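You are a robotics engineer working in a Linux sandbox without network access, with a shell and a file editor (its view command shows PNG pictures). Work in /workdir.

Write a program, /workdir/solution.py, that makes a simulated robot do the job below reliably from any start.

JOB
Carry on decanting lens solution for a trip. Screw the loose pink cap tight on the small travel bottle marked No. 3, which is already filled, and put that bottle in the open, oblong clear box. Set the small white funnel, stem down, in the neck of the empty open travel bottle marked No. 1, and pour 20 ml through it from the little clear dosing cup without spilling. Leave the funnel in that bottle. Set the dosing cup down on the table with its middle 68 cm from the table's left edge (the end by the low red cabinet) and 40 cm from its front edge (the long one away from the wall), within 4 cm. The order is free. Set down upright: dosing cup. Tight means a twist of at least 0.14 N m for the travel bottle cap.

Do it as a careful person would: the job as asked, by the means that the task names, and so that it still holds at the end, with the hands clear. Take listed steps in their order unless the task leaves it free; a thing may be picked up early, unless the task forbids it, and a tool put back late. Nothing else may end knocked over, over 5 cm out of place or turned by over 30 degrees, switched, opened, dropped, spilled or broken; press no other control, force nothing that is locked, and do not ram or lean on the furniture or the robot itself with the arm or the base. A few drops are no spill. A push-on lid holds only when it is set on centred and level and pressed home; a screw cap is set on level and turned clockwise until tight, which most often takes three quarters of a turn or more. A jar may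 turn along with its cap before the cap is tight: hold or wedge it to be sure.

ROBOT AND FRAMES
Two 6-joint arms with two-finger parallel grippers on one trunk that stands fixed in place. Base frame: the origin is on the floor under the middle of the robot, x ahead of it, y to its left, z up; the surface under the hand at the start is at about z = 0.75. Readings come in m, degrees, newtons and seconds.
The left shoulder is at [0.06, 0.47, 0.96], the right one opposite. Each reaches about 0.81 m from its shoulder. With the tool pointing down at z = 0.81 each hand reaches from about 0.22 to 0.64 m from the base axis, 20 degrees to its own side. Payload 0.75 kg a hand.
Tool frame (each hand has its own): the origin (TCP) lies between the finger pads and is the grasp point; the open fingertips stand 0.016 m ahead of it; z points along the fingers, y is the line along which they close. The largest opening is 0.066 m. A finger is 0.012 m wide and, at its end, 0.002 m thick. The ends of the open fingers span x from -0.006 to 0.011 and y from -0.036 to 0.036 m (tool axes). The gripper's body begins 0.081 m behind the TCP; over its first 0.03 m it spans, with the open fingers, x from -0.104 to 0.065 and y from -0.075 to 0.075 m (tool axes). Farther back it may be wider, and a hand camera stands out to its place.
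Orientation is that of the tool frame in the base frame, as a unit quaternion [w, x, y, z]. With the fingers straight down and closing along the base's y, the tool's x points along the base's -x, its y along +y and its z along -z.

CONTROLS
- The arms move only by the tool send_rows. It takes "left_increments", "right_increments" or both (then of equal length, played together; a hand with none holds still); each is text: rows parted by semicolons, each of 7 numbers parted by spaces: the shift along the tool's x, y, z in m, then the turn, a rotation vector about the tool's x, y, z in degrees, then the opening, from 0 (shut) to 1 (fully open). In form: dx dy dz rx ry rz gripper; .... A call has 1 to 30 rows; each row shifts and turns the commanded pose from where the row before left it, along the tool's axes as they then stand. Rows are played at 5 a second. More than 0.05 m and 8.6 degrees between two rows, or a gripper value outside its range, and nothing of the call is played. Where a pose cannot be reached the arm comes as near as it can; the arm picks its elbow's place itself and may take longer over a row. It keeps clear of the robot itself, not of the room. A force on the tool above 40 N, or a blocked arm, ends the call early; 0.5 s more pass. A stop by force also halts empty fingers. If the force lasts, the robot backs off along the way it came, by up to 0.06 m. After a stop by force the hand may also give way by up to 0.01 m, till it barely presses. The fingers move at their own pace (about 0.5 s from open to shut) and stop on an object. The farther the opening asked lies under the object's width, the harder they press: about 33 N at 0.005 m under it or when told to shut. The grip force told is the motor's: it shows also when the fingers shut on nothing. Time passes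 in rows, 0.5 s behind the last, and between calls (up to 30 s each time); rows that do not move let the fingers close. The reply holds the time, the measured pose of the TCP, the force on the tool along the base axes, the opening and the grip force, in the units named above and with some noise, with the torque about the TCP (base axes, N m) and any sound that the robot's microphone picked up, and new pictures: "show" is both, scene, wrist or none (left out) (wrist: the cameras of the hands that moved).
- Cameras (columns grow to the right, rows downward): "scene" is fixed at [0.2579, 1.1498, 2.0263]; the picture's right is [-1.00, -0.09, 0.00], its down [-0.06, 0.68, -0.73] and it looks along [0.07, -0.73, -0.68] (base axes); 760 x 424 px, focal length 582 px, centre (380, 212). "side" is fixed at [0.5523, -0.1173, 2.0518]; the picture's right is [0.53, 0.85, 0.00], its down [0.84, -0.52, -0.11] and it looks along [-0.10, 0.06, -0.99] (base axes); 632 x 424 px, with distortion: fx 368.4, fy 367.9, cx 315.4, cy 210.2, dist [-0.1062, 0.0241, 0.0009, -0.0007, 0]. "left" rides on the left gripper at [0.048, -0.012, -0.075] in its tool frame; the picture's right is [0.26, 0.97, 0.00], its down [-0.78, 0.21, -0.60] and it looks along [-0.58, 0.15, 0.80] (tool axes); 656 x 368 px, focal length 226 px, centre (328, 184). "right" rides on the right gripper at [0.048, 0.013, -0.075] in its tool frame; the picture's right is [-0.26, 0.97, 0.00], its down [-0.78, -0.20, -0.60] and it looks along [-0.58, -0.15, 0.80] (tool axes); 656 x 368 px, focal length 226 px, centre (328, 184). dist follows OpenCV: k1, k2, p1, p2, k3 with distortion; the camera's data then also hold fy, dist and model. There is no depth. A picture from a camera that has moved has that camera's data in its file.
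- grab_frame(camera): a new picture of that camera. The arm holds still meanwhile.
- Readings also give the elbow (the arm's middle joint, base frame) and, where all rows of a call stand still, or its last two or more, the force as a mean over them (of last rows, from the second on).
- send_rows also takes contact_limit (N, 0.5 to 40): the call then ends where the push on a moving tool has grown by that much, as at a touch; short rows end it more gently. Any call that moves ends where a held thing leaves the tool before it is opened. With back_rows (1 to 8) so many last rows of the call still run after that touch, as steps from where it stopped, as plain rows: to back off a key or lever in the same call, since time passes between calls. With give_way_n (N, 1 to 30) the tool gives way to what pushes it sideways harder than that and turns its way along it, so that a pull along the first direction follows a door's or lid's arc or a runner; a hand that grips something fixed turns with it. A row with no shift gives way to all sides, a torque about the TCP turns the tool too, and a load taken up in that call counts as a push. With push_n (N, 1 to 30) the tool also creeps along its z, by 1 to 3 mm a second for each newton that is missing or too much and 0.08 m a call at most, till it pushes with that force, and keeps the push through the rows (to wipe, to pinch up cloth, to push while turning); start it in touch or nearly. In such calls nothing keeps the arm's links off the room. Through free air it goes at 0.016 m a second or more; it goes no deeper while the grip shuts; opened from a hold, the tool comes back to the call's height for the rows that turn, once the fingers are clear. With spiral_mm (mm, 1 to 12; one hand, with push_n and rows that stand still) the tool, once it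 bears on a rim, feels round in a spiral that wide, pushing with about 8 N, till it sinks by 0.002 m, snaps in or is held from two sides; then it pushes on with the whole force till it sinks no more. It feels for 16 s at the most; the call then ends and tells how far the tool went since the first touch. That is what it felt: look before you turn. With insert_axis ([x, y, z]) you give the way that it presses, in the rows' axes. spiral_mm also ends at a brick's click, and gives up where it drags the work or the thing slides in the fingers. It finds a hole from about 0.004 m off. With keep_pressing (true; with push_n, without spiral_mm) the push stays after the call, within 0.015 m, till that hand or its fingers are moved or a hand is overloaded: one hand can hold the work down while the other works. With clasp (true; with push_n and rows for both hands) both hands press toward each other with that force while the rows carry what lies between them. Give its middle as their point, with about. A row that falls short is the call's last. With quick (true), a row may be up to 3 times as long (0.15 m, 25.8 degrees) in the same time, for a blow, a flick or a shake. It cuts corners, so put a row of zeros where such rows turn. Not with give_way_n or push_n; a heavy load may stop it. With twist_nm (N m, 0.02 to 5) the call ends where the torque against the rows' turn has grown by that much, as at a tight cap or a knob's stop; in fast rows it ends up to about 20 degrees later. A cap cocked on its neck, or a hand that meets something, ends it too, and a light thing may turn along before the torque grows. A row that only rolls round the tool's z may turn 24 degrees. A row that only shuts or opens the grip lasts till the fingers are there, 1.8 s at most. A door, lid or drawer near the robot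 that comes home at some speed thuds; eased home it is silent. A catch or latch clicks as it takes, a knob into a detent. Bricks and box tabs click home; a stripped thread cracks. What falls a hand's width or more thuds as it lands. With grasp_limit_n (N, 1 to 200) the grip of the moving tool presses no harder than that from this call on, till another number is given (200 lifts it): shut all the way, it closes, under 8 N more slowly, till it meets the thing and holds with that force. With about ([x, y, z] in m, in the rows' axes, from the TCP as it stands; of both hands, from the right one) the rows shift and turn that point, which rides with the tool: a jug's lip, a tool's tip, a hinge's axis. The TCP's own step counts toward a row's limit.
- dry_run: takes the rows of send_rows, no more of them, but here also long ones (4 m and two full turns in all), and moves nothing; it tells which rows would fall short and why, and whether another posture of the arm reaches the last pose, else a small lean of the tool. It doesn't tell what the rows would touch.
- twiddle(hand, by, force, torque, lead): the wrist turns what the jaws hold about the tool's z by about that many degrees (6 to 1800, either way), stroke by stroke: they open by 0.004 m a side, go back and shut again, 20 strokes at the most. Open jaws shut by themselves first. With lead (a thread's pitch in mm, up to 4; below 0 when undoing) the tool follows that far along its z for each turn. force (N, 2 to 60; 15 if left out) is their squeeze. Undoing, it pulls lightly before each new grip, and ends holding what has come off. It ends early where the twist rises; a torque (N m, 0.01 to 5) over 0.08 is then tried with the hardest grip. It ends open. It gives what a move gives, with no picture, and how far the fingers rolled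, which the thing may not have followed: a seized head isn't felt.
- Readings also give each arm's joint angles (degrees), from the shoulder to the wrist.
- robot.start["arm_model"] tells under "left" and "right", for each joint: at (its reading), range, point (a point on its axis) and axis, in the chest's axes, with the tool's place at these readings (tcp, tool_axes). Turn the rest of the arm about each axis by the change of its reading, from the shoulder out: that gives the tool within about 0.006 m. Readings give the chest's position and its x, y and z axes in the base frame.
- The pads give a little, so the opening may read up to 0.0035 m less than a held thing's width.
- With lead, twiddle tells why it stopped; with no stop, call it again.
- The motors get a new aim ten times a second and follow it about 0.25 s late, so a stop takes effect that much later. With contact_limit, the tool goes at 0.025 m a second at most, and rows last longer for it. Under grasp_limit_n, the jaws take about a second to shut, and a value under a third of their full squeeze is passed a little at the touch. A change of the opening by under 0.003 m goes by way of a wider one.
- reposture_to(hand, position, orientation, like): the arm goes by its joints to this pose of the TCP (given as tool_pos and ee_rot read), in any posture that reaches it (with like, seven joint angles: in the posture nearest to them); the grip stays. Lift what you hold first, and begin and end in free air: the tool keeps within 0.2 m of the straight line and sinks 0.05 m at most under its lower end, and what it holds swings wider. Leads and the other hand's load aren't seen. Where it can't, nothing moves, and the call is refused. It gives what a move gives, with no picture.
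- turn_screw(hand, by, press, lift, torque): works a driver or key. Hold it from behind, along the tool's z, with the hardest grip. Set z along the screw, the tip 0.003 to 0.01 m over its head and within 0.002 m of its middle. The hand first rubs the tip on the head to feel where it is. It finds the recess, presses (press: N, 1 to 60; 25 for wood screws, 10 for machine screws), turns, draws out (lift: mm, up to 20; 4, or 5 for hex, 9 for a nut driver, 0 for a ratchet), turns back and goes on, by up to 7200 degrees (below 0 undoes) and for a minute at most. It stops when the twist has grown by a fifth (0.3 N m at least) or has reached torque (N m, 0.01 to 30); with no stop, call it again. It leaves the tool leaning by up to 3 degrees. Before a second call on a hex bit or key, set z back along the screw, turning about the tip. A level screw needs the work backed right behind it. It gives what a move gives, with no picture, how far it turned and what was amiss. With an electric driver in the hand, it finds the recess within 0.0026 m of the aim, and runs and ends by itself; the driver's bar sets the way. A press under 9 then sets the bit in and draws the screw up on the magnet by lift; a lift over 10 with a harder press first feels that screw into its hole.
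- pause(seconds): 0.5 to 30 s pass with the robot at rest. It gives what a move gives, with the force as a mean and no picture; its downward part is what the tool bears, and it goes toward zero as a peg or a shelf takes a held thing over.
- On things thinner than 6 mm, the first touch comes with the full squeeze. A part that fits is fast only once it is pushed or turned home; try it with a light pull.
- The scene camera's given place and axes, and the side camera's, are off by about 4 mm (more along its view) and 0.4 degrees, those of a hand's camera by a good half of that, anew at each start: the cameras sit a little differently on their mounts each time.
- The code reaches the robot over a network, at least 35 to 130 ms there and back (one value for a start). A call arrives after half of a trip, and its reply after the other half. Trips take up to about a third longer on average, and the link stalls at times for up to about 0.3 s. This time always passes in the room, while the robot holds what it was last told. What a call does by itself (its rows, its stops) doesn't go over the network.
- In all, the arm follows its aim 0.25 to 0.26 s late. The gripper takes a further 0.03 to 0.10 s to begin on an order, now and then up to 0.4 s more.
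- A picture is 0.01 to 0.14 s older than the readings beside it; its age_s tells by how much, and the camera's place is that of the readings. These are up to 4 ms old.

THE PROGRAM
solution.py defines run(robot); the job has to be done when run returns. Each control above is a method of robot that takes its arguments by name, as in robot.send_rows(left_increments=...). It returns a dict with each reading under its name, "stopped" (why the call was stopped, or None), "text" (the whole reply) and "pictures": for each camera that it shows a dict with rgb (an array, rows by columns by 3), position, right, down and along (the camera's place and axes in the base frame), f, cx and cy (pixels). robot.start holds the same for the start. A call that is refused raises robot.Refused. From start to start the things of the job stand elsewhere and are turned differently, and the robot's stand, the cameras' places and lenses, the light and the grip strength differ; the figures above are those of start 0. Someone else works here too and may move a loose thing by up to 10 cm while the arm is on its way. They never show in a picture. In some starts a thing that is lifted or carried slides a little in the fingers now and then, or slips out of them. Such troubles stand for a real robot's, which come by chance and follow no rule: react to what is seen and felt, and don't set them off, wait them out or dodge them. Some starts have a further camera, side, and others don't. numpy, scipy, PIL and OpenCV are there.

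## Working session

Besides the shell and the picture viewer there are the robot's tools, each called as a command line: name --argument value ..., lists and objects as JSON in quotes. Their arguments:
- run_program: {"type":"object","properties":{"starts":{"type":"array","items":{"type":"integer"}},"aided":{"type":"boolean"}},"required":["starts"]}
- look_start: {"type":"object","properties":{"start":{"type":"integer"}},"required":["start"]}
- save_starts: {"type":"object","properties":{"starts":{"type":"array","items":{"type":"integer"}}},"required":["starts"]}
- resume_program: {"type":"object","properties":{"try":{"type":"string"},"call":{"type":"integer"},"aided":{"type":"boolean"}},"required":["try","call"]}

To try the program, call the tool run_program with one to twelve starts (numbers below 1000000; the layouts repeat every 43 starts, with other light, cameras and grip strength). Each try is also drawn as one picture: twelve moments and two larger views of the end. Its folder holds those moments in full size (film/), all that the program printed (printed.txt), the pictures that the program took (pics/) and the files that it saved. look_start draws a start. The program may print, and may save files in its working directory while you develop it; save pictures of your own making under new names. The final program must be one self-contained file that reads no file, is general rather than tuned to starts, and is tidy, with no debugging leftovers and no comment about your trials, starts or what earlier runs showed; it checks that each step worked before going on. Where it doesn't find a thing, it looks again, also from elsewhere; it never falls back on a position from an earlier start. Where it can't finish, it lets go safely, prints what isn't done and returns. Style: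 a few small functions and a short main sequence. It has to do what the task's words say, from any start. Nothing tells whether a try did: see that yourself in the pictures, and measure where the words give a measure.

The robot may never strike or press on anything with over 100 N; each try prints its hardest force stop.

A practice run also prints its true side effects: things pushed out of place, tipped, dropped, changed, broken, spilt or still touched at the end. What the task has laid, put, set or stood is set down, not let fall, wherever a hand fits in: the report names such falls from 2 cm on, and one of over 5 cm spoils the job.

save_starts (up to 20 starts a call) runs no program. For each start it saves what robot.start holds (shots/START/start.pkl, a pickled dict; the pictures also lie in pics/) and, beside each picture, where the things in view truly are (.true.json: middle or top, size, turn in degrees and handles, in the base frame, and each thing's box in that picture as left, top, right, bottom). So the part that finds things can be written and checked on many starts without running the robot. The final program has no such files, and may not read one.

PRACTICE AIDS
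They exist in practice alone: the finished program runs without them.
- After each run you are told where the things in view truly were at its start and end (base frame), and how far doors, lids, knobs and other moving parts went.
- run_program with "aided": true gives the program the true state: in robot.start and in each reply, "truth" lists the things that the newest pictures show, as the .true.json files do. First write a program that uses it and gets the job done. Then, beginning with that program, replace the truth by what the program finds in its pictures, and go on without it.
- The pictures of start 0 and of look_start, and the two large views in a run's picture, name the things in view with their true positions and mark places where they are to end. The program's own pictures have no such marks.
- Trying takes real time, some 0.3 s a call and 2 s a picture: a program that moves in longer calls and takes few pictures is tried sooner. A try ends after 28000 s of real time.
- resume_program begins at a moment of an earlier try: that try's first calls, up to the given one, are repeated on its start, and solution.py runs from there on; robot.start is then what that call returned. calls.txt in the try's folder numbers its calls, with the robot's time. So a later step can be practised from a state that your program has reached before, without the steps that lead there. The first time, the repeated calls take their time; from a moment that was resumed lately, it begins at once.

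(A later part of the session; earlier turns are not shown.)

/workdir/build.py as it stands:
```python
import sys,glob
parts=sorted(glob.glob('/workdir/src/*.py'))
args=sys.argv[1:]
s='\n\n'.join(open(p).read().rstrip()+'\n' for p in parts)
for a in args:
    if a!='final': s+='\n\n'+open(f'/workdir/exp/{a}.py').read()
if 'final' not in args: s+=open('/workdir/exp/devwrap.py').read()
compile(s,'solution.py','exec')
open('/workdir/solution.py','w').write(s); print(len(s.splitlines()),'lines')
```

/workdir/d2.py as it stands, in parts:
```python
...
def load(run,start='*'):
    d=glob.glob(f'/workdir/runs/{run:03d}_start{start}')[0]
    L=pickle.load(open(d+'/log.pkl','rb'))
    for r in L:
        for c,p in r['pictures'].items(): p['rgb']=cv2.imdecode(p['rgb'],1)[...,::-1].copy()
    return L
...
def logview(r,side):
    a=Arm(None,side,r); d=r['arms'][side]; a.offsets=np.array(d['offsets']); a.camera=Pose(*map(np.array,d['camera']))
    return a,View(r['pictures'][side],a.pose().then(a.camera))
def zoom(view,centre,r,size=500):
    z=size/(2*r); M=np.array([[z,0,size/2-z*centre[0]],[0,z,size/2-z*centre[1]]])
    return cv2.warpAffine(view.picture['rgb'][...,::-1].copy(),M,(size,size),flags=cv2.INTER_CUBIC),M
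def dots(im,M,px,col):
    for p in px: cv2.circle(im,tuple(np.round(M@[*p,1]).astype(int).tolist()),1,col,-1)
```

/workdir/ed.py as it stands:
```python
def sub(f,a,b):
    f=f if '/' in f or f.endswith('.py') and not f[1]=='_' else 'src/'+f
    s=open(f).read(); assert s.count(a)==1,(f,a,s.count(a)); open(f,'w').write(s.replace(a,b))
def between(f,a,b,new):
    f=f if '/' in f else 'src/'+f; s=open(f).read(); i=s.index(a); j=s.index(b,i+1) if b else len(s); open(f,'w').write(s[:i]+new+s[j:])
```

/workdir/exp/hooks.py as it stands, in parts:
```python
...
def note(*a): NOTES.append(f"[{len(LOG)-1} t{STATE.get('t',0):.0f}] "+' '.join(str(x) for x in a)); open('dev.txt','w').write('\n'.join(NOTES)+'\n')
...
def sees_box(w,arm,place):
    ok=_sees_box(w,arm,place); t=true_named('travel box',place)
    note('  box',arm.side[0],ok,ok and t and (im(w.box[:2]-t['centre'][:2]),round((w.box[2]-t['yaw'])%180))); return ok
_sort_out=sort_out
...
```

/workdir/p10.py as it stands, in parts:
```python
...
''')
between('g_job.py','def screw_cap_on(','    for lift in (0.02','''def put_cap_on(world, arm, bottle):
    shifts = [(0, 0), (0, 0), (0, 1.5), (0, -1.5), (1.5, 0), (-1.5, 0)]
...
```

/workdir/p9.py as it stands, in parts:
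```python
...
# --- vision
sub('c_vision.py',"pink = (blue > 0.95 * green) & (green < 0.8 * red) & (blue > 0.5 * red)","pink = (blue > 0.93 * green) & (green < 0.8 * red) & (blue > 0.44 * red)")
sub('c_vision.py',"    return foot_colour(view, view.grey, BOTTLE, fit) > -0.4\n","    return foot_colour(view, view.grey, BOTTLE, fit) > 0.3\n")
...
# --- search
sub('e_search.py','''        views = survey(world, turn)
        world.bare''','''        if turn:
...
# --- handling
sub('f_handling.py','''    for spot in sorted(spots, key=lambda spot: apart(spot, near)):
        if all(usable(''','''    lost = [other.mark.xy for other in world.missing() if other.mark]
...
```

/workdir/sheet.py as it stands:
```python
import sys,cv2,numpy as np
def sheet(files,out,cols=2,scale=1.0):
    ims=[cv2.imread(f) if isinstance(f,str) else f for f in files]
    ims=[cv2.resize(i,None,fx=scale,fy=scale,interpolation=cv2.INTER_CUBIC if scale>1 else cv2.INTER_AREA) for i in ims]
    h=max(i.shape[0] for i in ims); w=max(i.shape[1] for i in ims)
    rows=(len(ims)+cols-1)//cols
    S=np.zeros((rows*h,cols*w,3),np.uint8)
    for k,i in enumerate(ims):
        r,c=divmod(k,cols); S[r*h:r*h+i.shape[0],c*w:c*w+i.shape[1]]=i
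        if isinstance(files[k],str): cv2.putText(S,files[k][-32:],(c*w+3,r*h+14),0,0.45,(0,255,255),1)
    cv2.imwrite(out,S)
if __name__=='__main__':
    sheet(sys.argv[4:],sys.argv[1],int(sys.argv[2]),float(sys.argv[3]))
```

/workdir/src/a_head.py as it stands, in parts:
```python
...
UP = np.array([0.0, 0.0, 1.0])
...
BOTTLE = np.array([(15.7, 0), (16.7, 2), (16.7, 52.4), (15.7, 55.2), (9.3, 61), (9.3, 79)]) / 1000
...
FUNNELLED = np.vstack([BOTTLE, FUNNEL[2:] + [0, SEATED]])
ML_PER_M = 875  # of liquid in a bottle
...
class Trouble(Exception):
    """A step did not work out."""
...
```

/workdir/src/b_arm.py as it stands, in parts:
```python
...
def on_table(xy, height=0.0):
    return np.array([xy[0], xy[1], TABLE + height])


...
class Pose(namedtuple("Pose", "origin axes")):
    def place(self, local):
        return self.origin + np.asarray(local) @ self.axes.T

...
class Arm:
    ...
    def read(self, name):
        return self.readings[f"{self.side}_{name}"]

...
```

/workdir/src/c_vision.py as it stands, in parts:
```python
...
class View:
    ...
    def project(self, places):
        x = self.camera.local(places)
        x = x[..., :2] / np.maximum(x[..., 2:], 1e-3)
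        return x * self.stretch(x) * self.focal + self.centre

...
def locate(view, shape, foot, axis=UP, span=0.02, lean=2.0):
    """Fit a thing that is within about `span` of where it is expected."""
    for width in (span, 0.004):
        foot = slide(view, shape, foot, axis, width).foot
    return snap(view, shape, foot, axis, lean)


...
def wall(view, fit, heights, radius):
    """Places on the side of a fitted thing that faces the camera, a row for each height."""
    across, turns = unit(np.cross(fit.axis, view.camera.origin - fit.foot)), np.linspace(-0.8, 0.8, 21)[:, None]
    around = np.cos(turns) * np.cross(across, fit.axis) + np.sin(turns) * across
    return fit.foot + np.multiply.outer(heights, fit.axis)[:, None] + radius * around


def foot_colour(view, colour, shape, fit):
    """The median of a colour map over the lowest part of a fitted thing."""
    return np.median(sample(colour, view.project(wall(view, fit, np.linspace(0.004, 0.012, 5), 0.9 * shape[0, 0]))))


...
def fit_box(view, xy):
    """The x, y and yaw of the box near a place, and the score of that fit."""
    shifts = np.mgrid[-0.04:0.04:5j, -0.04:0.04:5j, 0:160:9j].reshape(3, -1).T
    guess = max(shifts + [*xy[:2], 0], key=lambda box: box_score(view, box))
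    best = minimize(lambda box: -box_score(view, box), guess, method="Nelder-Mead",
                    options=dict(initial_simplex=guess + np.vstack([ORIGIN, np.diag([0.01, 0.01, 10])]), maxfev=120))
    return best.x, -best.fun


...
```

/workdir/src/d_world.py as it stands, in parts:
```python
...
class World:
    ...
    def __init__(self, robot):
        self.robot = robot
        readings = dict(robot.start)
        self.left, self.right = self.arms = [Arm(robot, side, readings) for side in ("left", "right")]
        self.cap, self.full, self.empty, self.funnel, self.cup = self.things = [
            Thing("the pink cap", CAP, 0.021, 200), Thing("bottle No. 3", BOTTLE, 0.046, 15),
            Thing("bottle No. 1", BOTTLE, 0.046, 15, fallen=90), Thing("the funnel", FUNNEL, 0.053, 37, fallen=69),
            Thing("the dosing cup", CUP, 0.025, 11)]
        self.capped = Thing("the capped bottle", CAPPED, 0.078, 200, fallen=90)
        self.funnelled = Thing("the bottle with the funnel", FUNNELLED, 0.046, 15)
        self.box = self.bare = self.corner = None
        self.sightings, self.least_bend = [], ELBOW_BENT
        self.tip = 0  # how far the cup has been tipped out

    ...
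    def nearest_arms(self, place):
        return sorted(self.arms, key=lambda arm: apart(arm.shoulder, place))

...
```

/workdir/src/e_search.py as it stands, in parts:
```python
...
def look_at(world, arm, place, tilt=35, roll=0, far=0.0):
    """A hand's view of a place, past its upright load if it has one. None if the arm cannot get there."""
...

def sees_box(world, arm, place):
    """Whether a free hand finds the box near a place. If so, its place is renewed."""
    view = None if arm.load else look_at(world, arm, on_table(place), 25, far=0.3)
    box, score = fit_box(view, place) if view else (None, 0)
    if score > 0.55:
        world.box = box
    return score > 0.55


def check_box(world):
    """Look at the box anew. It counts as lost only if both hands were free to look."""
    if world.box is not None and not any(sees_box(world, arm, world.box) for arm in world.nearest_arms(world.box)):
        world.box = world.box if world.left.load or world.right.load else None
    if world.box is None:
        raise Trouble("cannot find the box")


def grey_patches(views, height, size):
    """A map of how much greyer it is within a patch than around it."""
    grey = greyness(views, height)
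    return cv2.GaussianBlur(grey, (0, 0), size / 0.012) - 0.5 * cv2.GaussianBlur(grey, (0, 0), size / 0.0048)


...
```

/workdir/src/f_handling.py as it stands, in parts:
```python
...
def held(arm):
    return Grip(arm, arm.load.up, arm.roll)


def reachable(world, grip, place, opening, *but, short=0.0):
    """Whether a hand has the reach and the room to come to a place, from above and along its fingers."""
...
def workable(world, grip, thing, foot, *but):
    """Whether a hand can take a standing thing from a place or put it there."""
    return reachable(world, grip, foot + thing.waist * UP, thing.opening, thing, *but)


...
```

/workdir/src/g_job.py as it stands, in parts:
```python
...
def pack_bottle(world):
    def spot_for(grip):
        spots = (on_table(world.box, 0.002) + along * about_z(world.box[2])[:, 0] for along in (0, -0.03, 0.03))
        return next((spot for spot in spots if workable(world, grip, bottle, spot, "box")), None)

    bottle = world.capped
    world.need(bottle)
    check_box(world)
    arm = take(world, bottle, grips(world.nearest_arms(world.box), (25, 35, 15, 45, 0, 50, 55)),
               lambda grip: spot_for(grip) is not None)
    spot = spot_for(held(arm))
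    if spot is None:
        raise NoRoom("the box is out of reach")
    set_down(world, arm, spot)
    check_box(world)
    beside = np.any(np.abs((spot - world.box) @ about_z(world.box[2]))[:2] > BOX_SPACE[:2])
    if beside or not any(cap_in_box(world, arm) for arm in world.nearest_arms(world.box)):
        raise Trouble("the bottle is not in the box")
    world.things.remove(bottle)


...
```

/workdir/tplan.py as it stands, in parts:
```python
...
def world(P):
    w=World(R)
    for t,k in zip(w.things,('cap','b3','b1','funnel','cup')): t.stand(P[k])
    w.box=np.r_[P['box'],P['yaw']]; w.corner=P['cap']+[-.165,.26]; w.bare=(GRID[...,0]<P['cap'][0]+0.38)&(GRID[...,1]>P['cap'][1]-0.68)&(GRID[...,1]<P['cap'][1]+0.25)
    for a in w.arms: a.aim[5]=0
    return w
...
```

View /workdir/runs/065_start61/film.png

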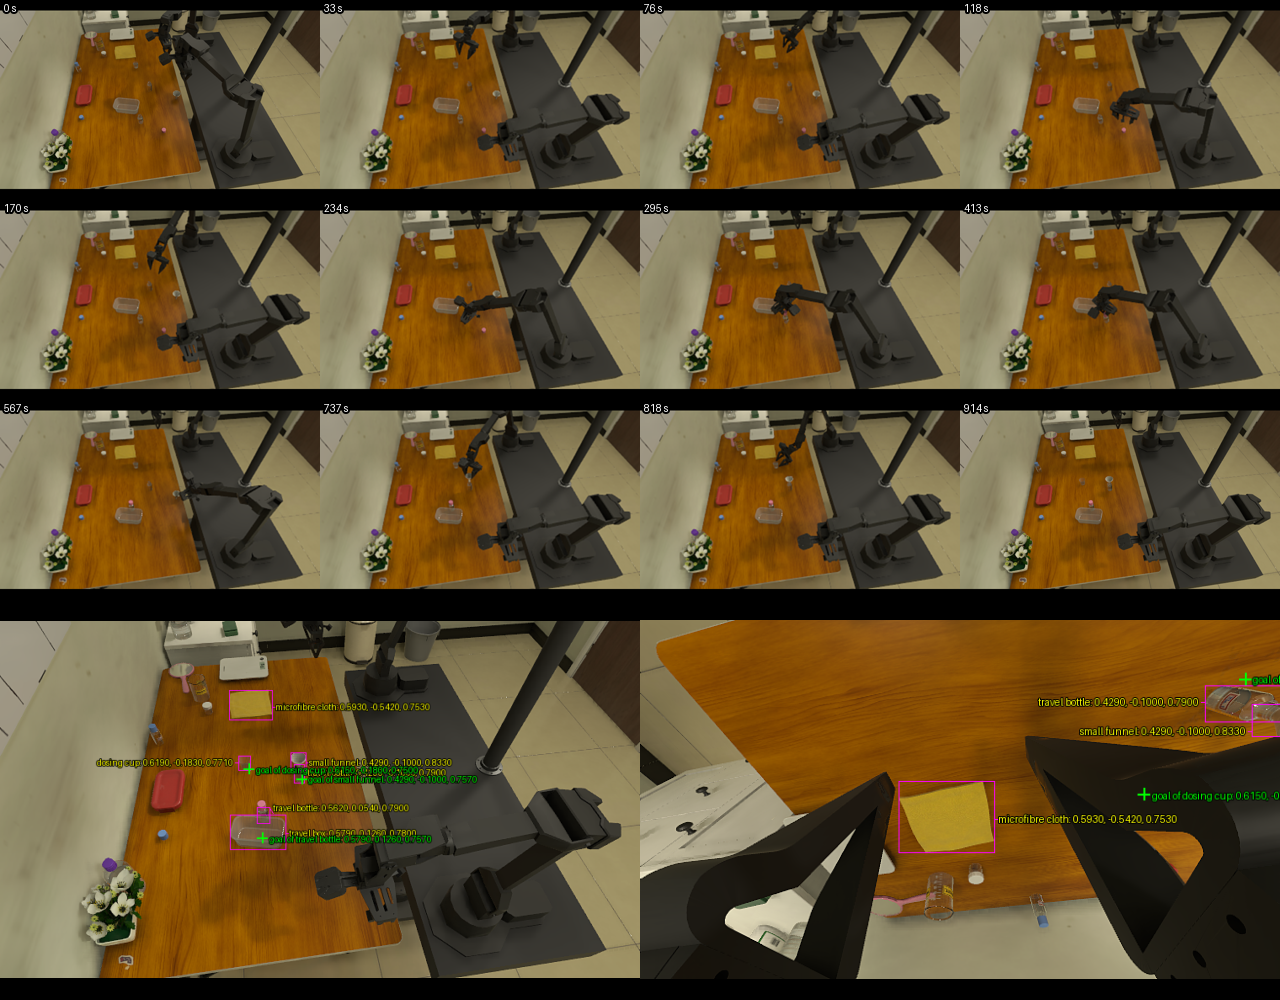

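```bash
cd /workdir && cat d2.py | cut -c1-200 | head -40; cat > t72.py <<'EOF'
from d2 import *
L=pickle.load(open('runs/065_start61/log.pkl','rb'))
for k in range(160,206):
    r=L[k]; b=[t for t in r.get('truth') or [] if t['name']=='travel box' and 'centre' in t]
    if r['pictures']: print(k,r['call'],round(r['t']),list(r['pictures']),np.round(r['left_tool_pos'],3),b and b[0]['centre'])
ims=[cv2.imdecode(L[k]['pictures']['left']['rgb'],1) for k in (177,190,193)]
L2=pickle.load(open('runs/065_start60/log.pkl','rb'))
import re
c=int(re.findall(r'\[(\d+) t\d+\]   load l b3',open('runs/065_start60/dev.txt').read())[-1])
ims.append(cv2.imdecode(L2[c]['pictures']['left']['rgb'],1))
cv2.imwrite('v.png',np.vstack([np.hstack(ims[:2]),np.hstack(ims[2:])]))
EOF
python3 t72.py
```

```text
import pickle,glob,json,sys
exec(''.join(open(p).read()+'\n' for p in sorted(glob.glob('/workdir/src/*.py'))))
from sheet import sheet
np.set_printoptions(precision=4,suppress=True,linewidth=170)
def mm(v): return np.round(np.asarray(v)*1e3,1)
def load(run,start='*'):
    d=glob.glob(f'/workdir/runs/{run:03d}_start{start}')[0]
    L=pickle.load(open(d+'/log.pkl','rb'))
    for r in L:
        for c,p in r['pictures'].items(): p['rgb']=cv2.imdecode(p['rgb'],1)[...,::-1].copy()
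    return L
def shot(s):
    st=pickle.load(open(f'/workdir/shots/{s}/start.pkl','rb'))
    T={}
    for c in st['pictures']:
        for t in json.load(open(f'/workdir/shots/{s}/pics/000_{c}.true.json'))['things']:
            T[(t['name'],tuple(t.get('centre',t.get('top'))))]=t
    return st,list(T.values())
def logview(r,side):
    a=Arm(None,side,r); d=r['arms'][side]; a.offsets=np.array(d['offsets']); a.camera=Pose(*map(np.array,d['camera']))
    return a,View(r['pictures'][side],a.pose().then(a.camera))
def zoom(view,centre,r,size=500):
    z=size/(2*r); M=np.array([[z,0,size/2-z*centre[0]],[0,z,size/2-z*centre[1]]])
    return cv2.warpAffine(view.picture['rgb'][...,::-1].copy(),M,(size,size),flags=cv2.INTER_CUBIC),M
def dots(im,M,px,col):
    for p in px: cv2.circle(im,tuple(np.round(M@[*p,1]).astype(int).tolist()),1,col,-1)
163 send_rows 396 ['right'] [0.335 0.473 1.022] [0.592, 0.048, 0.78]
168 send_rows 411 ['left'] [0.476 0.152 0.858] [0.592, 0.048, 0.78]
175 send_rows 426 ['left'] [0.41  0.204 0.904] [0.592, 0.048, 0.78]
177 send_rows 429 ['left'] [0.44  0.185 0.898] [0.592, 0.048, 0.78]
180 send_rows 433 ['left'] [0.444 0.178 0.889] [0.592, 0.048, 0.78]
190 send_rows 452 ['left'] [0.478 0.156 0.95 ] [0.585, 0.117, 0.78]
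193 send_rows 459 ['left'] [0.56  0.052 0.858] [0.585, 0.117, 0.78]
201 send_rows 472 ['left'] [0.493 0.125 1.025] [0.579, 0.126, 0.78]
205 send_rows 482 ['right'] [0.335 0.471 1.024] [0.579, 0.126, 0.78]
```

View /workdir/v.png

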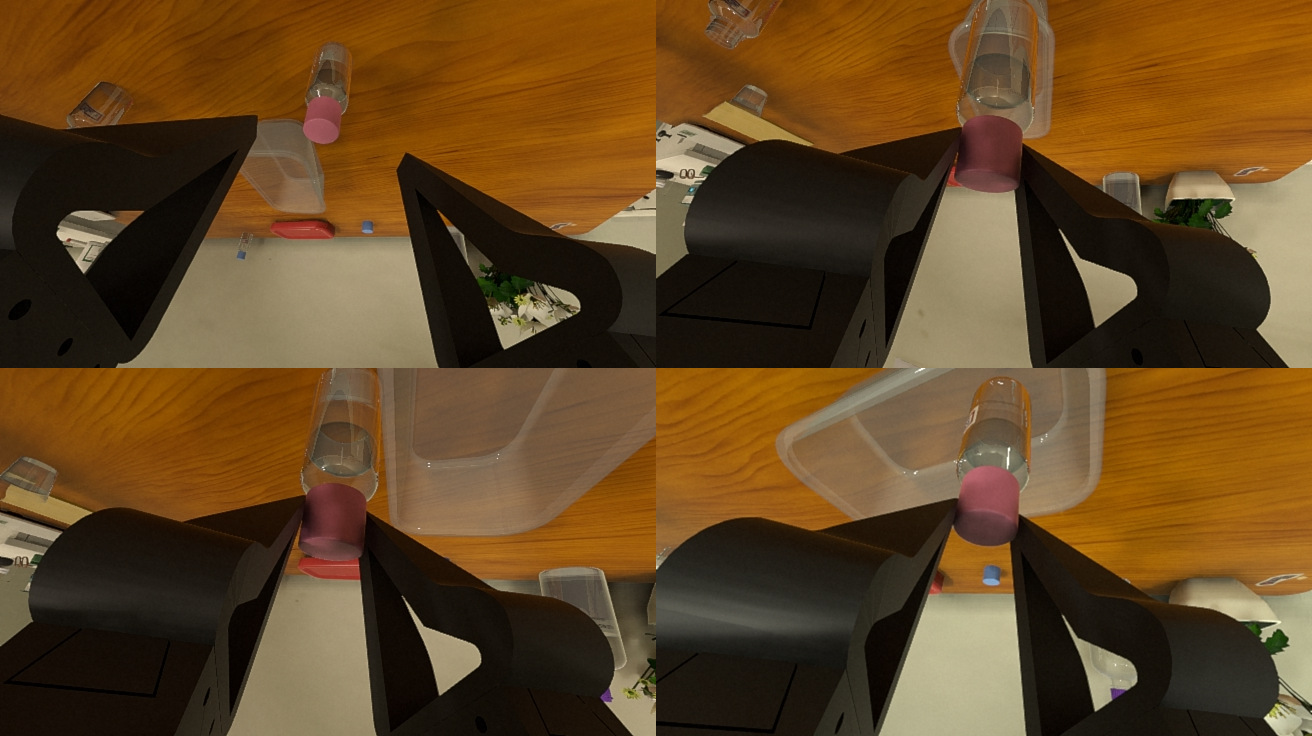

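```bash
cd /workdir && cat > t73.py <<'EOF'
from d2 import *
import re
ims=[]
for s in (62,57):
    L=pickle.load(open(f'runs/065_start{s}/log.pkl','rb'))
    for c,d in re.findall(r'\[(\d+) t\d+\]   dose ([\d.]+)',open(f'runs/065_start{s}/dev.txt').read()):
        r=L[int(c)]; side=list(r['pictures'])[0]; q=r['pictures'][side]; q['rgb']=cv2.imdecode(q['rgb'],1)[...,::-1].copy()
        a,v=logview(r,side); f=np.array(r['world']['feet']['funnelled'][0]); fit=locate(v,FUNNELLED,f,span=0.006)
        im,M=zoom(v,v.project(fit.foot+0.04*UP),70,420)
        dots(im,M,v.project(wall(v,fit,np.array([float(d)/ML_PER_M]),-0.0155))[0][::4],(0,255,0))
        cv2.putText(im,f'{s} {d} foot {foot_colour(v,v.grey,BOTTLE,fit):.2f}',(3,14),0,0.5,(255,255,255),1); ims.append(im)
cv2.imwrite('v.png',np.vstack([np.hstack(ims[:3]),np.hstack(ims[3:])]))
EOF
python3 t73.py
```

```text
(no output)
```

View /workdir/v.png

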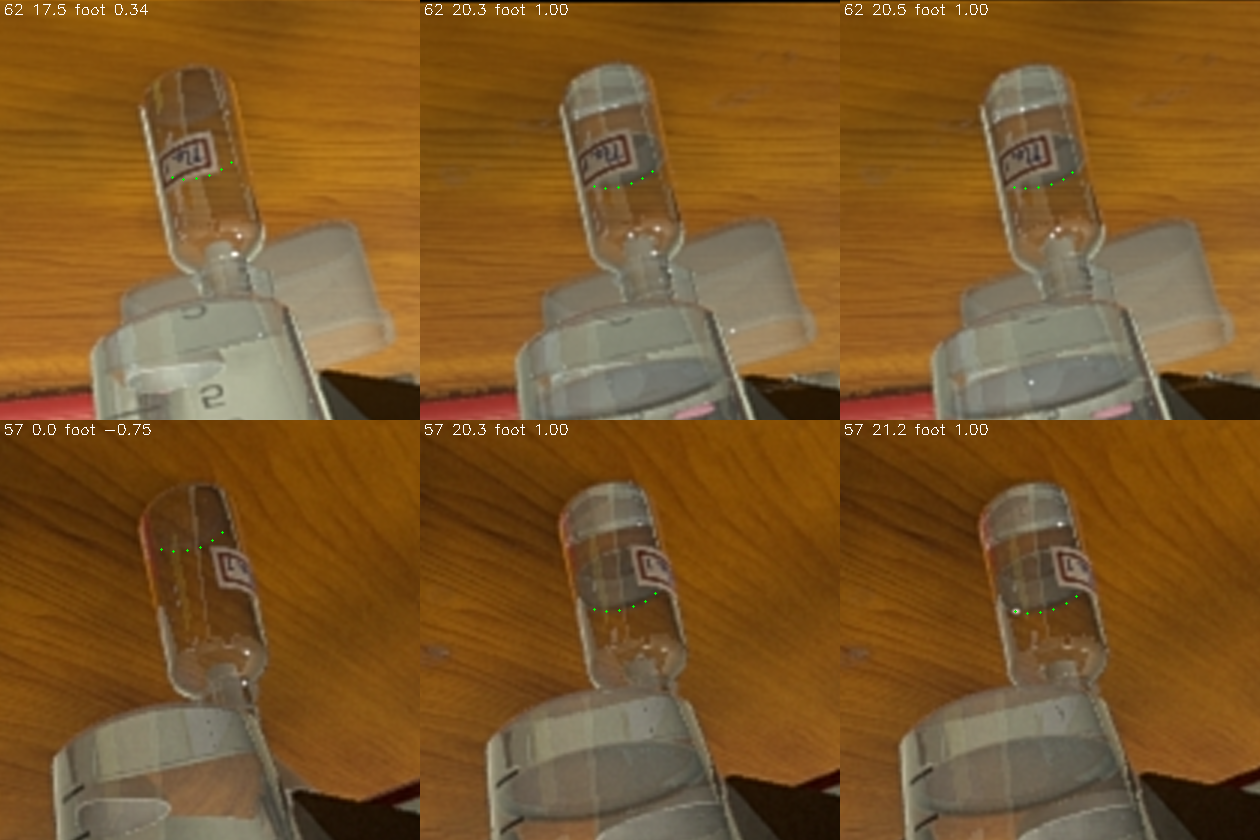

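```bash
cd /workdir && python3 - <<'EOF'
from ed import *
between('e_search.py','def sees_box(','def grey_patches(','''def sees_box(world, arm, place):
    """Whether a hand finds the box near a place. If so, its place is renewed."""
    view = look_at(world, arm, on_table(place), 25, far=0.3)
    box, score = fit_box(view, place) if view else (None, 0)
    found = score > (0.4 if arm.load else 0.55)  # a load hides a part of it
    if found:
        world.box = box
    return found


def check_box(world):
    """Look at the box anew, first with a hand that brings something. It is lost only if both hands were free."""
    arms = [] if world.box is None else sorted(world.nearest_arms(world.box), key=lambda arm: not arm.load)
    if not any(sees_box(world, arm, world.box) for arm in arms) and not (world.left.load or world.right.load):
        world.box = None
    if world.box is None:
        raise Trouble("cannot find the box")


''')
sub('c_vision.py','np.mgrid[-0.04:0.04:5j, -0.04:0.04:5j, 0:160:9j]','np.mgrid[-0.08:0.08:9j, -0.08:0.08:9j, 0:160:9j]')
sub('f_handling.py','''    """Whether a hand can take a standing thing from a place or put it there."""
    return reachable(''','''    """Whether a hand can take a standing thing from a place or put it there."""
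    but += ("box",) if thing is world.capped else ()  # its cap stands higher than the box's rim
    return reachable(''')
sub('g_job.py','workable(world, grip, bottle, spot, "box")','workable(world, grip, bottle, spot)')
sub('g_job.py','''    spot = spot_for(held(arm))
''','''    check_box(world)
    spot = spot_for(held(arm))
''')
sub('exp/hooks.py','''    note('  box',arm.side[0],ok,''','''    note('  box',arm.side[0],'loaded' if arm.load else '',STATE.pop('boxscore',None),ok,''')
EOF
cat >> exp/hooks.py <<'EOF'
_fit_box=fit_box
def fit_box(v,xy):
    r=_fit_box(v,xy); STATE['boxscore']=round(float(r[1]),2); return r
EOF
grep -n "world.capped" src/*.py | cut -c1-170; sed -n '/^def pack_bottle/,/^def lookout/p' src/g_job.py
```

```text
src/f_handling.py:51:    but += ("box",) if thing is world.capped else ()  # its cap stands higher than the box's rim
src/g_job.py:22:    shift(world, bottle, lambda spot: workable(world, Grip(arm, -UP, 0), world.capped, spot, bottle))
src/g_job.py:32:    bottle.foot, arm.load = None, Load(world.capped, arm.load.foot - 0.063 * arm.load.up, arm.load.up)
src/g_job.py:33:    world.join(world.cap, bottle, world.capped)
src/g_job.py:51:    take(world, world.capped, grips([left], [0]), lambda grip: grip.arm is left)
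src/g_job.py:60:        if abs(right.gap - world.capped.width) > 0.007:
src/g_job.py:82:    bottle = world.capped
def pack_bottle(world):
    def spot_for(grip):
        spots = (on_table(world.box, 0.002) + along * about_z(world.box[2])[:, 0] for along in (0, -0.03, 0.03))
        return next((spot for spot in spots if workable(world, grip, bottle, spot)), None)

    bottle = world.capped
    world.need(bottle)
    check_box(world)
    arm = take(world, bottle, grips(world.nearest_arms(world.box), (25, 35, 15, 45, 0, 50, 55)),
               lambda grip: spot_for(grip) is not None)
    check_box(world)
    spot = spot_for(held(arm))
    if spot is None:
        raise NoRoom("the box is out of reach")
    set_down(world, arm, spot)
    check_box(world)
    beside = np.any(np.abs((spot - world.box) @ about_z(world.box[2]))[:2] > BOX_SPACE[:2])
    if beside or not any(cap_in_box(world, arm) for arm in world.nearest_arms(world.box)):
        raise Trouble("the bottle is not in the box")
    world.things.remove(bottle)


def lookout(grip, bottle):
```

```bash
cd /workdir && python3 build.py common hooks
```

```text
1687 lines
```

run_program --starts '[61,59,65,68,69,70,71,72,73,74,86,87]' --aided true

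```text
start 61: the program ran to its end; ended at 684 s after 320 calls; force stops 0; side effects: none; picture: runs/066_start61/film.png
truly, at the start (base frame, m): travel bottle middle [0.513, 0.157, 0.79], turned 174.0 degrees; travel box middle [0.592, 0.048, 0.78], turned 165.0 degrees; small funnel middle [0.258, 0.005, 0.778], turned -138.0 degrees; travel bottle middle [0.429, -0.1, 0.79], turned -16.0 degrees; dosing cup middle [0.512, -0.345, 0.771], turned 72.0 degrees; table top [0.665, 0.03, 0.75], turned -90.0 degrees; travel bottle cap middle [0.38, 0.24, 0.761], turned -90.0 degrees
truly, at the end (base frame, m): travel bottle middle [0.561, 0.062, 0.794], turned 77.0 degrees; travel box middle [0.589, 0.053, 0.78], turned 167.0 degrees; small funnel middle [0.429, -0.1, 0.833], turned -165.0 degrees; travel bottle middle [0.429, -0.1, 0.79], turned -15.0 degrees; dosing cup middle [0.618, -0.183, 0.771], turned 75.0 degrees; table top [0.665, 0.03, 0.75], turned -90.0 degrees; microfibre cloth middle [0.593, -0.542, 0.753], its own corners [[0.504, -0.46, 0.753], [0.511, -0.626, 0.753], [0.677, -0.622, 0.753], [0.671, -0.456, 0.753]], 100% lying open
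truly, parts that move: lens solution bottle flip lid turns from 0 (shut) to 150 (open) degrees: -0 at the start, -0 to -0 on the way, -0 at the end

start 59: the program ran to its end; ended at 738 s after 330 calls; force stops 0; side effects: none; picture: runs/066_start59/film.png
truly, at the start (base frame, m): travel bottle middle [0.48, 0.147, 0.79], turned 92.0 degrees; travel box middle [0.661, -0.143, 0.78], turned 99.0 degrees; small funnel middle [0.226, -0.092, 0.778], turned 44.0 degrees; travel bottle middle [0.453, -0.138, 0.79], turned -43.0 degrees; dosing cup middle [0.51, -0.268, 0.771], turned 53.0 degrees; table top [0.615, -0.12, 0.75], turned -90.0 degrees; travel bottle cap middle [0.33, 0.09, 0.761], turned -90.0 degrees
truly, at the end (base frame, m): travel bottle middle [0.667, -0.146, 0.794], turned -58.0 degrees; travel box middle [0.658, -0.143, 0.78], turned 101.0 degrees; small funnel middle [0.453, -0.138, 0.833], turned 17.0 degrees; travel bottle middle [0.453, -0.138, 0.79], turned -43.0 degrees; dosing cup middle [0.563, -0.337, 0.771], turned 45.0 degrees; table top [0.615, -0.12, 0.75], turned -90.0 degrees; microfibre cloth middle [0.543, -0.692, 0.753], its own corners [[0.454, -0.61, 0.753], [0.461, -0.776, 0.753], [0.627, -0.772, 0.753], [0.621, -0.606, 0.753]], 100% lying open; lens case cap middle [0.683, -0.625, 0.783], turned -90.0 degrees
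truly, parts that move: lens solution bottle flip lid turns from 0 (shut) to 150 (open) degrees: -0 at the start, -0 to -0 on the way, -0 at the end

start 65: the program ran to its end; ended at 872 s after 419 calls; force stops 0; side effects: none; picture: runs/066_start65/film.png
truly, at the start (base frame, m): travel bottle middle [0.471, 0.133, 0.79], turned 180.0 degrees; travel box middle [0.489, -0.087, 0.78], turned -36.0 degrees; small funnel middle [0.297, 0.131, 0.778], turned 130.0 degrees; travel bottle middle [0.274, -0.021, 0.79], turned -21.0 degrees; dosing cup middle [0.561, -0.309, 0.771], turned -93.0 degrees; table top [0.665, -0.02, 0.75], turned -90.0 degrees; travel bottle cap middle [0.38, 0.19, 0.761], turned -90.0 degrees
truly, at the end (base frame, m): travel bottle middle [0.487, -0.09, 0.794], turned 67.0 degrees; travel box middle [0.489, -0.087, 0.78], turned -36.0 degrees; small funnel middle [0.274, -0.021, 0.833], turned -111.0 degrees; travel bottle middle [0.274, -0.021, 0.79], turned -21.0 degrees; dosing cup middle [0.629, -0.231, 0.771], turned -88.0 degrees; table top [0.665, -0.02, 0.75], turned -90.0 degrees; microfibre cloth middle [0.593, -0.592, 0.753], its own corners [[0.504, -0.51, 0.753], [0.511, -0.676, 0.753], [0.677, -0.672, 0.753], [0.671, -0.506, 0.753]], 100% lying open
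truly, parts that move: kitchen scale tare button slides from 0 (shut) to 2 (open) mm: -0 at the start, -0 to -0 on the way, -0 at the end
seat_funnel: the funnel is not in the hand

start 68: the program ran to its end; ended at 640 s after 279 calls; force stops 0; side effects: none; picture: runs/066_start68/film.png
truly, at the start (base frame, m): travel bottle middle [0.51, 0.189, 0.79], turned -128.0 degrees; travel box middle [0.511, -0.002, 0.78], turned -120.0 degrees; small funnel middle [0.259, 0.154, 0.778], turned 100.0 degrees; travel bottle middle [0.387, 0.003, 0.79], turned 87.0 degrees; dosing cup middle [0.462, -0.217, 0.771], turned 5.0 degrees; table top [0.615, 0.03, 0.75], turned -90.0 degrees; travel bottle cap middle [0.33, 0.24, 0.761], turned -90.0 degrees
truly, at the end (base frame, m): travel bottle middle [0.512, 0.003, 0.794], turned 114.0 degrees; travel box middle [0.511, -0.002, 0.78], turned -120.0 degrees; small funnel middle [0.387, 0.003, 0.835], turned 112.0 degrees; travel bottle middle [0.387, 0.003, 0.79], turned 87.0 degrees; dosing cup middle [0.555, -0.179, 0.771], turned 4.0 degrees; table top [0.615, 0.03, 0.75], turned -90.0 degrees; microfibre cloth middle [0.543, -0.542, 0.753], its own corners [[0.454, -0.46, 0.753], [0.461, -0.626, 0.753], [0.627, -0.622, 0.753], [0.621, -0.456, 0.753]], 100% lying open
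truly, parts that move: lens solution bottle flip lid turns from 0 (shut) to 150 (open) degrees: -0 at the start, -0 to -0 on the way, -0 at the end; kitchen scale tare button slides from 0 (shut) to 2 (open) mm: -0 at the start, -0 to -0 on the way, -0 at the end

start 69: the program ran to its end; ended at 677 s after 306 calls; force stops 0; side effects: none; picture: runs/066_start69/film.png
truly, at the start (base frame, m): travel bottle middle [0.436, 0.273, 0.79], turned 1.0 degrees; travel box middle [0.532, 0.138, 0.78], turned 90.0 degrees; small funnel middle [0.262, 0.102, 0.778], turned -53.0 degrees; travel bottle middle [0.47, -0.019, 0.79], turned 66.0 degrees; dosing cup middle [0.459, -0.119, 0.771], turned 5.0 degrees; table top [0.615, -0.02, 0.75], turned -90.0 degrees; travel bottle cap middle [0.33, 0.19, 0.761], turned -90.0 degrees
truly, at the end (base frame, m): travel bottle middle [0.535, 0.139, 0.794], turned -91.0 degrees; travel box middle [0.532, 0.138, 0.78], turned 90.0 degrees; small funnel middle [0.47, -0.019, 0.835], turned -78.0 degrees; travel bottle middle [0.47, -0.019, 0.79], turned 68.0 degrees; dosing cup middle [0.564, -0.231, 0.771], turned -11.0 degrees; table top [0.615, -0.02, 0.75], turned -90.0 degrees; microfibre cloth middle [0.543, -0.592, 0.753], its own corners [[0.454, -0.51, 0.753], [0.46, -0.676, 0.753], [0.627, -0.672, 0.753], [0.621, -0.506, 0.753]], 100% lying open; lens case cap middle [0.684, -0.525, 0.783], turned -90.0 degrees; travel bottle cap middle [0.535, 0.139, 0.827], turned 3.0 degrees
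truly, parts that move: kitchen scale tare button slides from 0 (shut) to 2 (open) mm: -0 at the start, -0 to -0 on the way, -0 at the end; lens solution bottle flip lid turns from 0 (shut) to 150 (open) degrees: -0 at the start, -0 to -0 on the way, -0 at the end

start 70: the program ran to its end; ended at 615 s after 277 calls; force stops 0; side effects: none; picture: runs/066_start70/film.png
truly, at the start (base frame, m): travel bottle middle [0.434, 0.141, 0.79], turned -64.0 degrees; travel box middle [0.562, -0.055, 0.78], turned -120.0 degrees; small funnel middle [0.284, -0.027, 0.778], turned -176.0 degrees; travel bottle middle [0.392, -0.205, 0.79], turned 175.0 degrees; dosing cup middle [0.468, -0.427, 0.771], turned 164.0 degrees; table top [0.615, -0.07, 0.75], turned -90.0 degrees; travel bottle cap middle [0.33, 0.14, 0.761], turned -90.0 degrees
truly, at the end (base frame, m): travel bottle middle [0.564, -0.05, 0.794], turned 175.0 degrees; travel box middle [0.562, -0.055, 0.78], turned -120.0 degrees; small funnel middle [0.392, -0.205, 0.836], turned 168.0 degrees; travel bottle middle [0.392, -0.205, 0.79], turned 175.0 degrees; dosing cup middle [0.569, -0.283, 0.771], turned -179.0 degrees; table top [0.615, -0.07, 0.75], turned -90.0 degrees; microfibre cloth middle [0.543, -0.642, 0.753], its own corners [[0.454, -0.56, 0.753], [0.46, -0.726, 0.753], [0.627, -0.722, 0.753], [0.621, -0.556, 0.753]], 100% lying open
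truly, parts that move: lens solution bottle flip lid turns from 0 (shut) to 150 (open) degrees: -0 at the start, -0 to -0 on the way, -0 at the end

start 71: the program ran to its end; ended at 1004 s after 466 calls; force stops 0; side effects: none; picture: runs/066_start71/film.png
truly, at the start (base frame, m): travel bottle middle [0.637, 0.292, 0.79], turned 159.0 degrees; travel box middle [0.656, 0.081, 0.78], turned 172.0 degrees; small funnel middle [0.47, 0.132, 0.778], turned -43.0 degrees; travel bottle middle [0.394, -0.021, 0.79], turned -43.0 degrees; dosing cup middle [0.571, -0.263, 0.771], turned -9.0 degrees; table top [0.665, 0.03, 0.75], turned -90.0 degrees; travel bottle cap middle [0.38, 0.24, 0.761], turned -90.0 degrees
truly, at the end (base frame, m): travel bottle middle [0.623, 0.09, 0.794], turned 49.0 degrees; travel box middle [0.651, 0.087, 0.78], turned 175.0 degrees; small funnel middle [0.393, -0.02, 0.833], turned -44.0 degrees; travel bottle middle [0.393, -0.02, 0.79], turned -43.0 degrees; dosing cup middle [0.639, -0.184, 0.771], turned -7.0 degrees; table top [0.665, 0.03, 0.75], turned -90.0 degrees; microfibre cloth middle [0.593, -0.542, 0.753], its own corners [[0.504, -0.46, 0.753], [0.51, -0.626, 0.753], [0.677, -0.622, 0.753], [0.671, -0.456, 0.753]], 100% lying open
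truly, parts that move: lens solution bottle flip lid turns from 0 (shut) to 150 (open) degrees: -0 at the start, -0 to -0 on the way, -0 at the end
seat_funnel: the funnel is not where it should be

start 72: the program ran to its end; ended at 685 s after 294 calls; force stops 0; side effects: none; picture: runs/066_start72/film.png
truly, at the start (base frame, m): travel bottle middle [0.434, 0.247, 0.79], turned -23.0 degrees; travel box middle [0.603, -0.081, 0.78], turned 146.0 degrees; small funnel middle [0.291, 0.123, 0.778], turned 0.0 degrees; travel bottle middle [0.39, 0.094, 0.79], turned -140.0 degrees; dosing cup middle [0.504, -0.314, 0.771], turned -160.0 degrees; table top [0.615, -0.02, 0.75], turned -90.0 degrees; travel bottle cap middle [0.33, 0.19, 0.761], turned -90.0 degrees
truly, at the end (base frame, m): travel bottle middle [0.606, -0.077, 0.794], turned -179.0 degrees; travel box middle [0.603, -0.081, 0.78], turned 146.0 degrees; small funnel middle [0.39, 0.094, 0.833], turned 10.0 degrees; travel bottle middle [0.39, 0.094, 0.79], turned -140.0 degrees; dosing cup middle [0.556, -0.23, 0.771], turned -154.0 degrees; table top [0.615, -0.02, 0.75], turned -90.0 degrees; microfibre cloth middle [0.543, -0.592, 0.753], its own corners [[0.454, -0.51, 0.753], [0.461, -0.676, 0.753], [0.627, -0.672, 0.753], [0.621, -0.506, 0.753]], 100% lying open; lens case cap middle [0.681, -0.525, 0.783], turned -90.0 degrees
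truly, parts that move: kitchen scale tare button slides from 0 (shut) to 2 (open) mm: -0 at the start, -0 to -0 on the way, -0 at the end; lens solution bottle flip lid turns from 0 (shut) to 150 (open) degrees: -0 at the start, -0 to -0 on the way, -0 at the end

start 73: the program ran to its end; ended at 731 s after 328 calls; force stops 0; side effects: none; picture: runs/066_start73/film.png
truly, at the start (base frame, m): travel bottle middle [0.425, 0.014, 0.79], turned -173.0 degrees; travel box middle [0.614, -0.054, 0.78], turned 142.0 degrees; small funnel middle [0.242, 0.073, 0.778], turned 38.0 degrees; travel bottle middle [0.38, -0.146, 0.79], turned 72.0 degrees; dosing cup middle [0.401, -0.334, 0.771], turned 17.0 degrees; table top [0.565, -0.07, 0.75], turned -90.0 degrees; travel bottle cap middle [0.28, 0.14, 0.761], turned -90.0 degrees
truly, at the end (base frame, m): travel bottle middle [0.594, -0.033, 0.794], turned 62.0 degrees; travel box middle [0.614, -0.054, 0.78], turned 142.0 degrees; small funnel middle [0.38, -0.147, 0.833], turned 41.0 degrees; travel bottle middle [0.38, -0.147, 0.79], turned 71.0 degrees; dosing cup middle [0.527, -0.287, 0.771], turned 11.0 degrees; table top [0.565, -0.07, 0.75], turned -90.0 degrees; microfibre cloth middle [0.493, -0.642, 0.753], its own corners [[0.404, -0.56, 0.753], [0.41, -0.726, 0.753], [0.577, -0.722, 0.753], [0.571, -0.556, 0.753]], 100% lying open; lens case cap middle [0.665, -0.615, 0.783], turned -90.0 degrees
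truly, parts that move: lens solution bottle flip lid turns from 0 (shut) to 150 (open) degrees: -0 at the start, -0 to -0 on the way, -0 at the end

start 74: the program ran to its end; ended at 911 s after 449 calls; force stops 0; side effects: none; picture: runs/066_start74/film.png
truly, at the start (base frame, m): travel bottle middle [0.44, -0.07, 0.79], turned 115.0 degrees; travel box middle [0.674, -0.09, 0.78], turned 43.0 degrees; small funnel middle [0.352, -0.045, 0.778], turned -143.0 degrees; travel bottle middle [0.251, -0.104, 0.79], turned 71.0 degrees; dosing cup middle [0.482, -0.357, 0.771], turned 78.0 degrees; table top [0.615, -0.12, 0.75], turned -90.0 degrees; travel bottle cap middle [0.33, 0.09, 0.761], turned -90.0 degrees
truly, at the end (base frame, m): travel bottle middle [0.658, -0.105, 0.794], turned 3.0 degrees; travel box middle [0.673, -0.09, 0.78], turned 43.0 degrees; small funnel middle [0.249, -0.106, 0.833], turned -112.0 degrees; travel bottle middle [0.249, -0.106, 0.79], turned 68.0 degrees; dosing cup middle [0.571, -0.334, 0.771], turned 78.0 degrees; table top [0.615, -0.12, 0.75], turned -90.0 degrees; microfibre cloth middle [0.543, -0.692, 0.753], its own corners [[0.454, -0.61, 0.753], [0.461, -0.776, 0.753], [0.627, -0.772, 0.753], [0.621, -0.606, 0.753]], 100% lying open; lens case cap middle [0.672, -0.625, 0.783], turned -90.0 degrees
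truly, parts that move: lens solution bottle flip lid turns from 0 (shut) to 150 (open) degrees: -0 at the start, -0 to -0 on the way, -0 at the end
pack_bottle: the box is out of reach
pour: the right arm cannot reach [ 0.19 -0.22  0.88]
pour: the right arm cannot reach [ 0.19 -0.22  0.88]
pour: the right arm cannot reach [ 0.19 -0.22  0.88]
pour: the right arm cannot reach [ 0.19 -0.22  0.88]
Not done: pouring into bottle No. 1

start 86: the program ran to its end; ended at 620 s after 265 calls; force stops 0; side effects: none; picture: runs/066_start86/film.png
truly, at the start (base frame, m): travel bottle middle [0.542, 0.259, 0.79], turned 51.0 degrees; travel box middle [0.586, -0.027, 0.78], turned 80.0 degrees; small funnel middle [0.454, 0.057, 0.778], turned 42.0 degrees; travel bottle middle [0.365, -0.044, 0.79], turned 59.0 degrees; dosing cup middle [0.443, -0.332, 0.771], turned -110.0 degrees; table top [0.615, -0.02, 0.75], turned -90.0 degrees; travel bottle cap middle [0.33, 0.19, 0.761], turned -90.0 degrees
truly, at the end (base frame, m): travel bottle middle [0.597, 0.009, 0.794], turned -62.0 degrees; travel box middle [0.587, -0.023, 0.78], turned 86.0 degrees; small funnel middle [0.364, -0.043, 0.833], turned 30.0 degrees; travel bottle middle [0.364, -0.043, 0.79], turned 60.0 degrees; dosing cup middle [0.572, -0.232, 0.771], turned -106.0 degrees; table top [0.615, -0.02, 0.75], turned -90.0 degrees; microfibre cloth middle [0.543, -0.592, 0.753], its own corners [[0.454, -0.51, 0.753], [0.461, -0.676, 0.753], [0.627, -0.672, 0.753], [0.621, -0.506, 0.753]], 100% lying open
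truly, parts that move: lens solution bottle flip lid turns from 0 (shut) to 150 (open) degrees: -0 at the start, -0 to -0 on the way, -0 at the end; kitchen scale tare button slides from 0 (shut) to 2 (open) mm: -0 at the start, -0 to -0 on the way, -0 at the end

start 87: the program ran to its end; ended at 932 s after 404 calls; force stops 0; side effects: none; picture: runs/066_start87/film.png
truly, at the start (base frame, m): travel bottle middle [0.445, 0.052, 0.79], turned -134.0 degrees; travel box middle [0.615, -0.142, 0.78], turned 159.0 degrees; small funnel middle [0.344, -0.072, 0.778], turned -177.0 degrees; travel bottle middle [0.337, -0.148, 0.79], turned -179.0 degrees; dosing cup middle [0.409, -0.328, 0.771], turned 160.0 degrees; table top [0.565, -0.07, 0.75], turned -90.0 degrees; travel bottle cap middle [0.28, 0.14, 0.761], turned -90.0 degrees
truly, at the end (base frame, m): travel bottle middle [0.616, -0.143, 0.794], turned 88.0 degrees; travel box middle [0.615, -0.142, 0.78], turned 159.0 degrees; small funnel middle [0.337, -0.148, 0.835], turned 66.0 degrees; travel bottle middle [0.337, -0.148, 0.79], turned -179.0 degrees; dosing cup middle [0.517, -0.284, 0.771], turned 157.0 degrees; table top [0.565, -0.07, 0.75], turned -90.0 degrees; microfibre cloth middle [0.493, -0.642, 0.753], its own corners [[0.404, -0.56, 0.753], [0.41, -0.726, 0.753], [0.577, -0.722, 0.753], [0.571, -0.556, 0.753]], 100% lying open; lens case cap middle [0.693, -0.575, 0.783], turned -90.0 degrees
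truly, parts that move: lens solution bottle flip lid turns from 0 (shut) to 150 (open) degrees: -0 at the start, -0 to -0 on the way, -0 at the end; kitchen scale tare button slides from 0 (shut) to 2 (open) mm: -0 at the start, -0 to -0 on the way, -0 at the end
seat_funnel: the funnel is not in the hand
```

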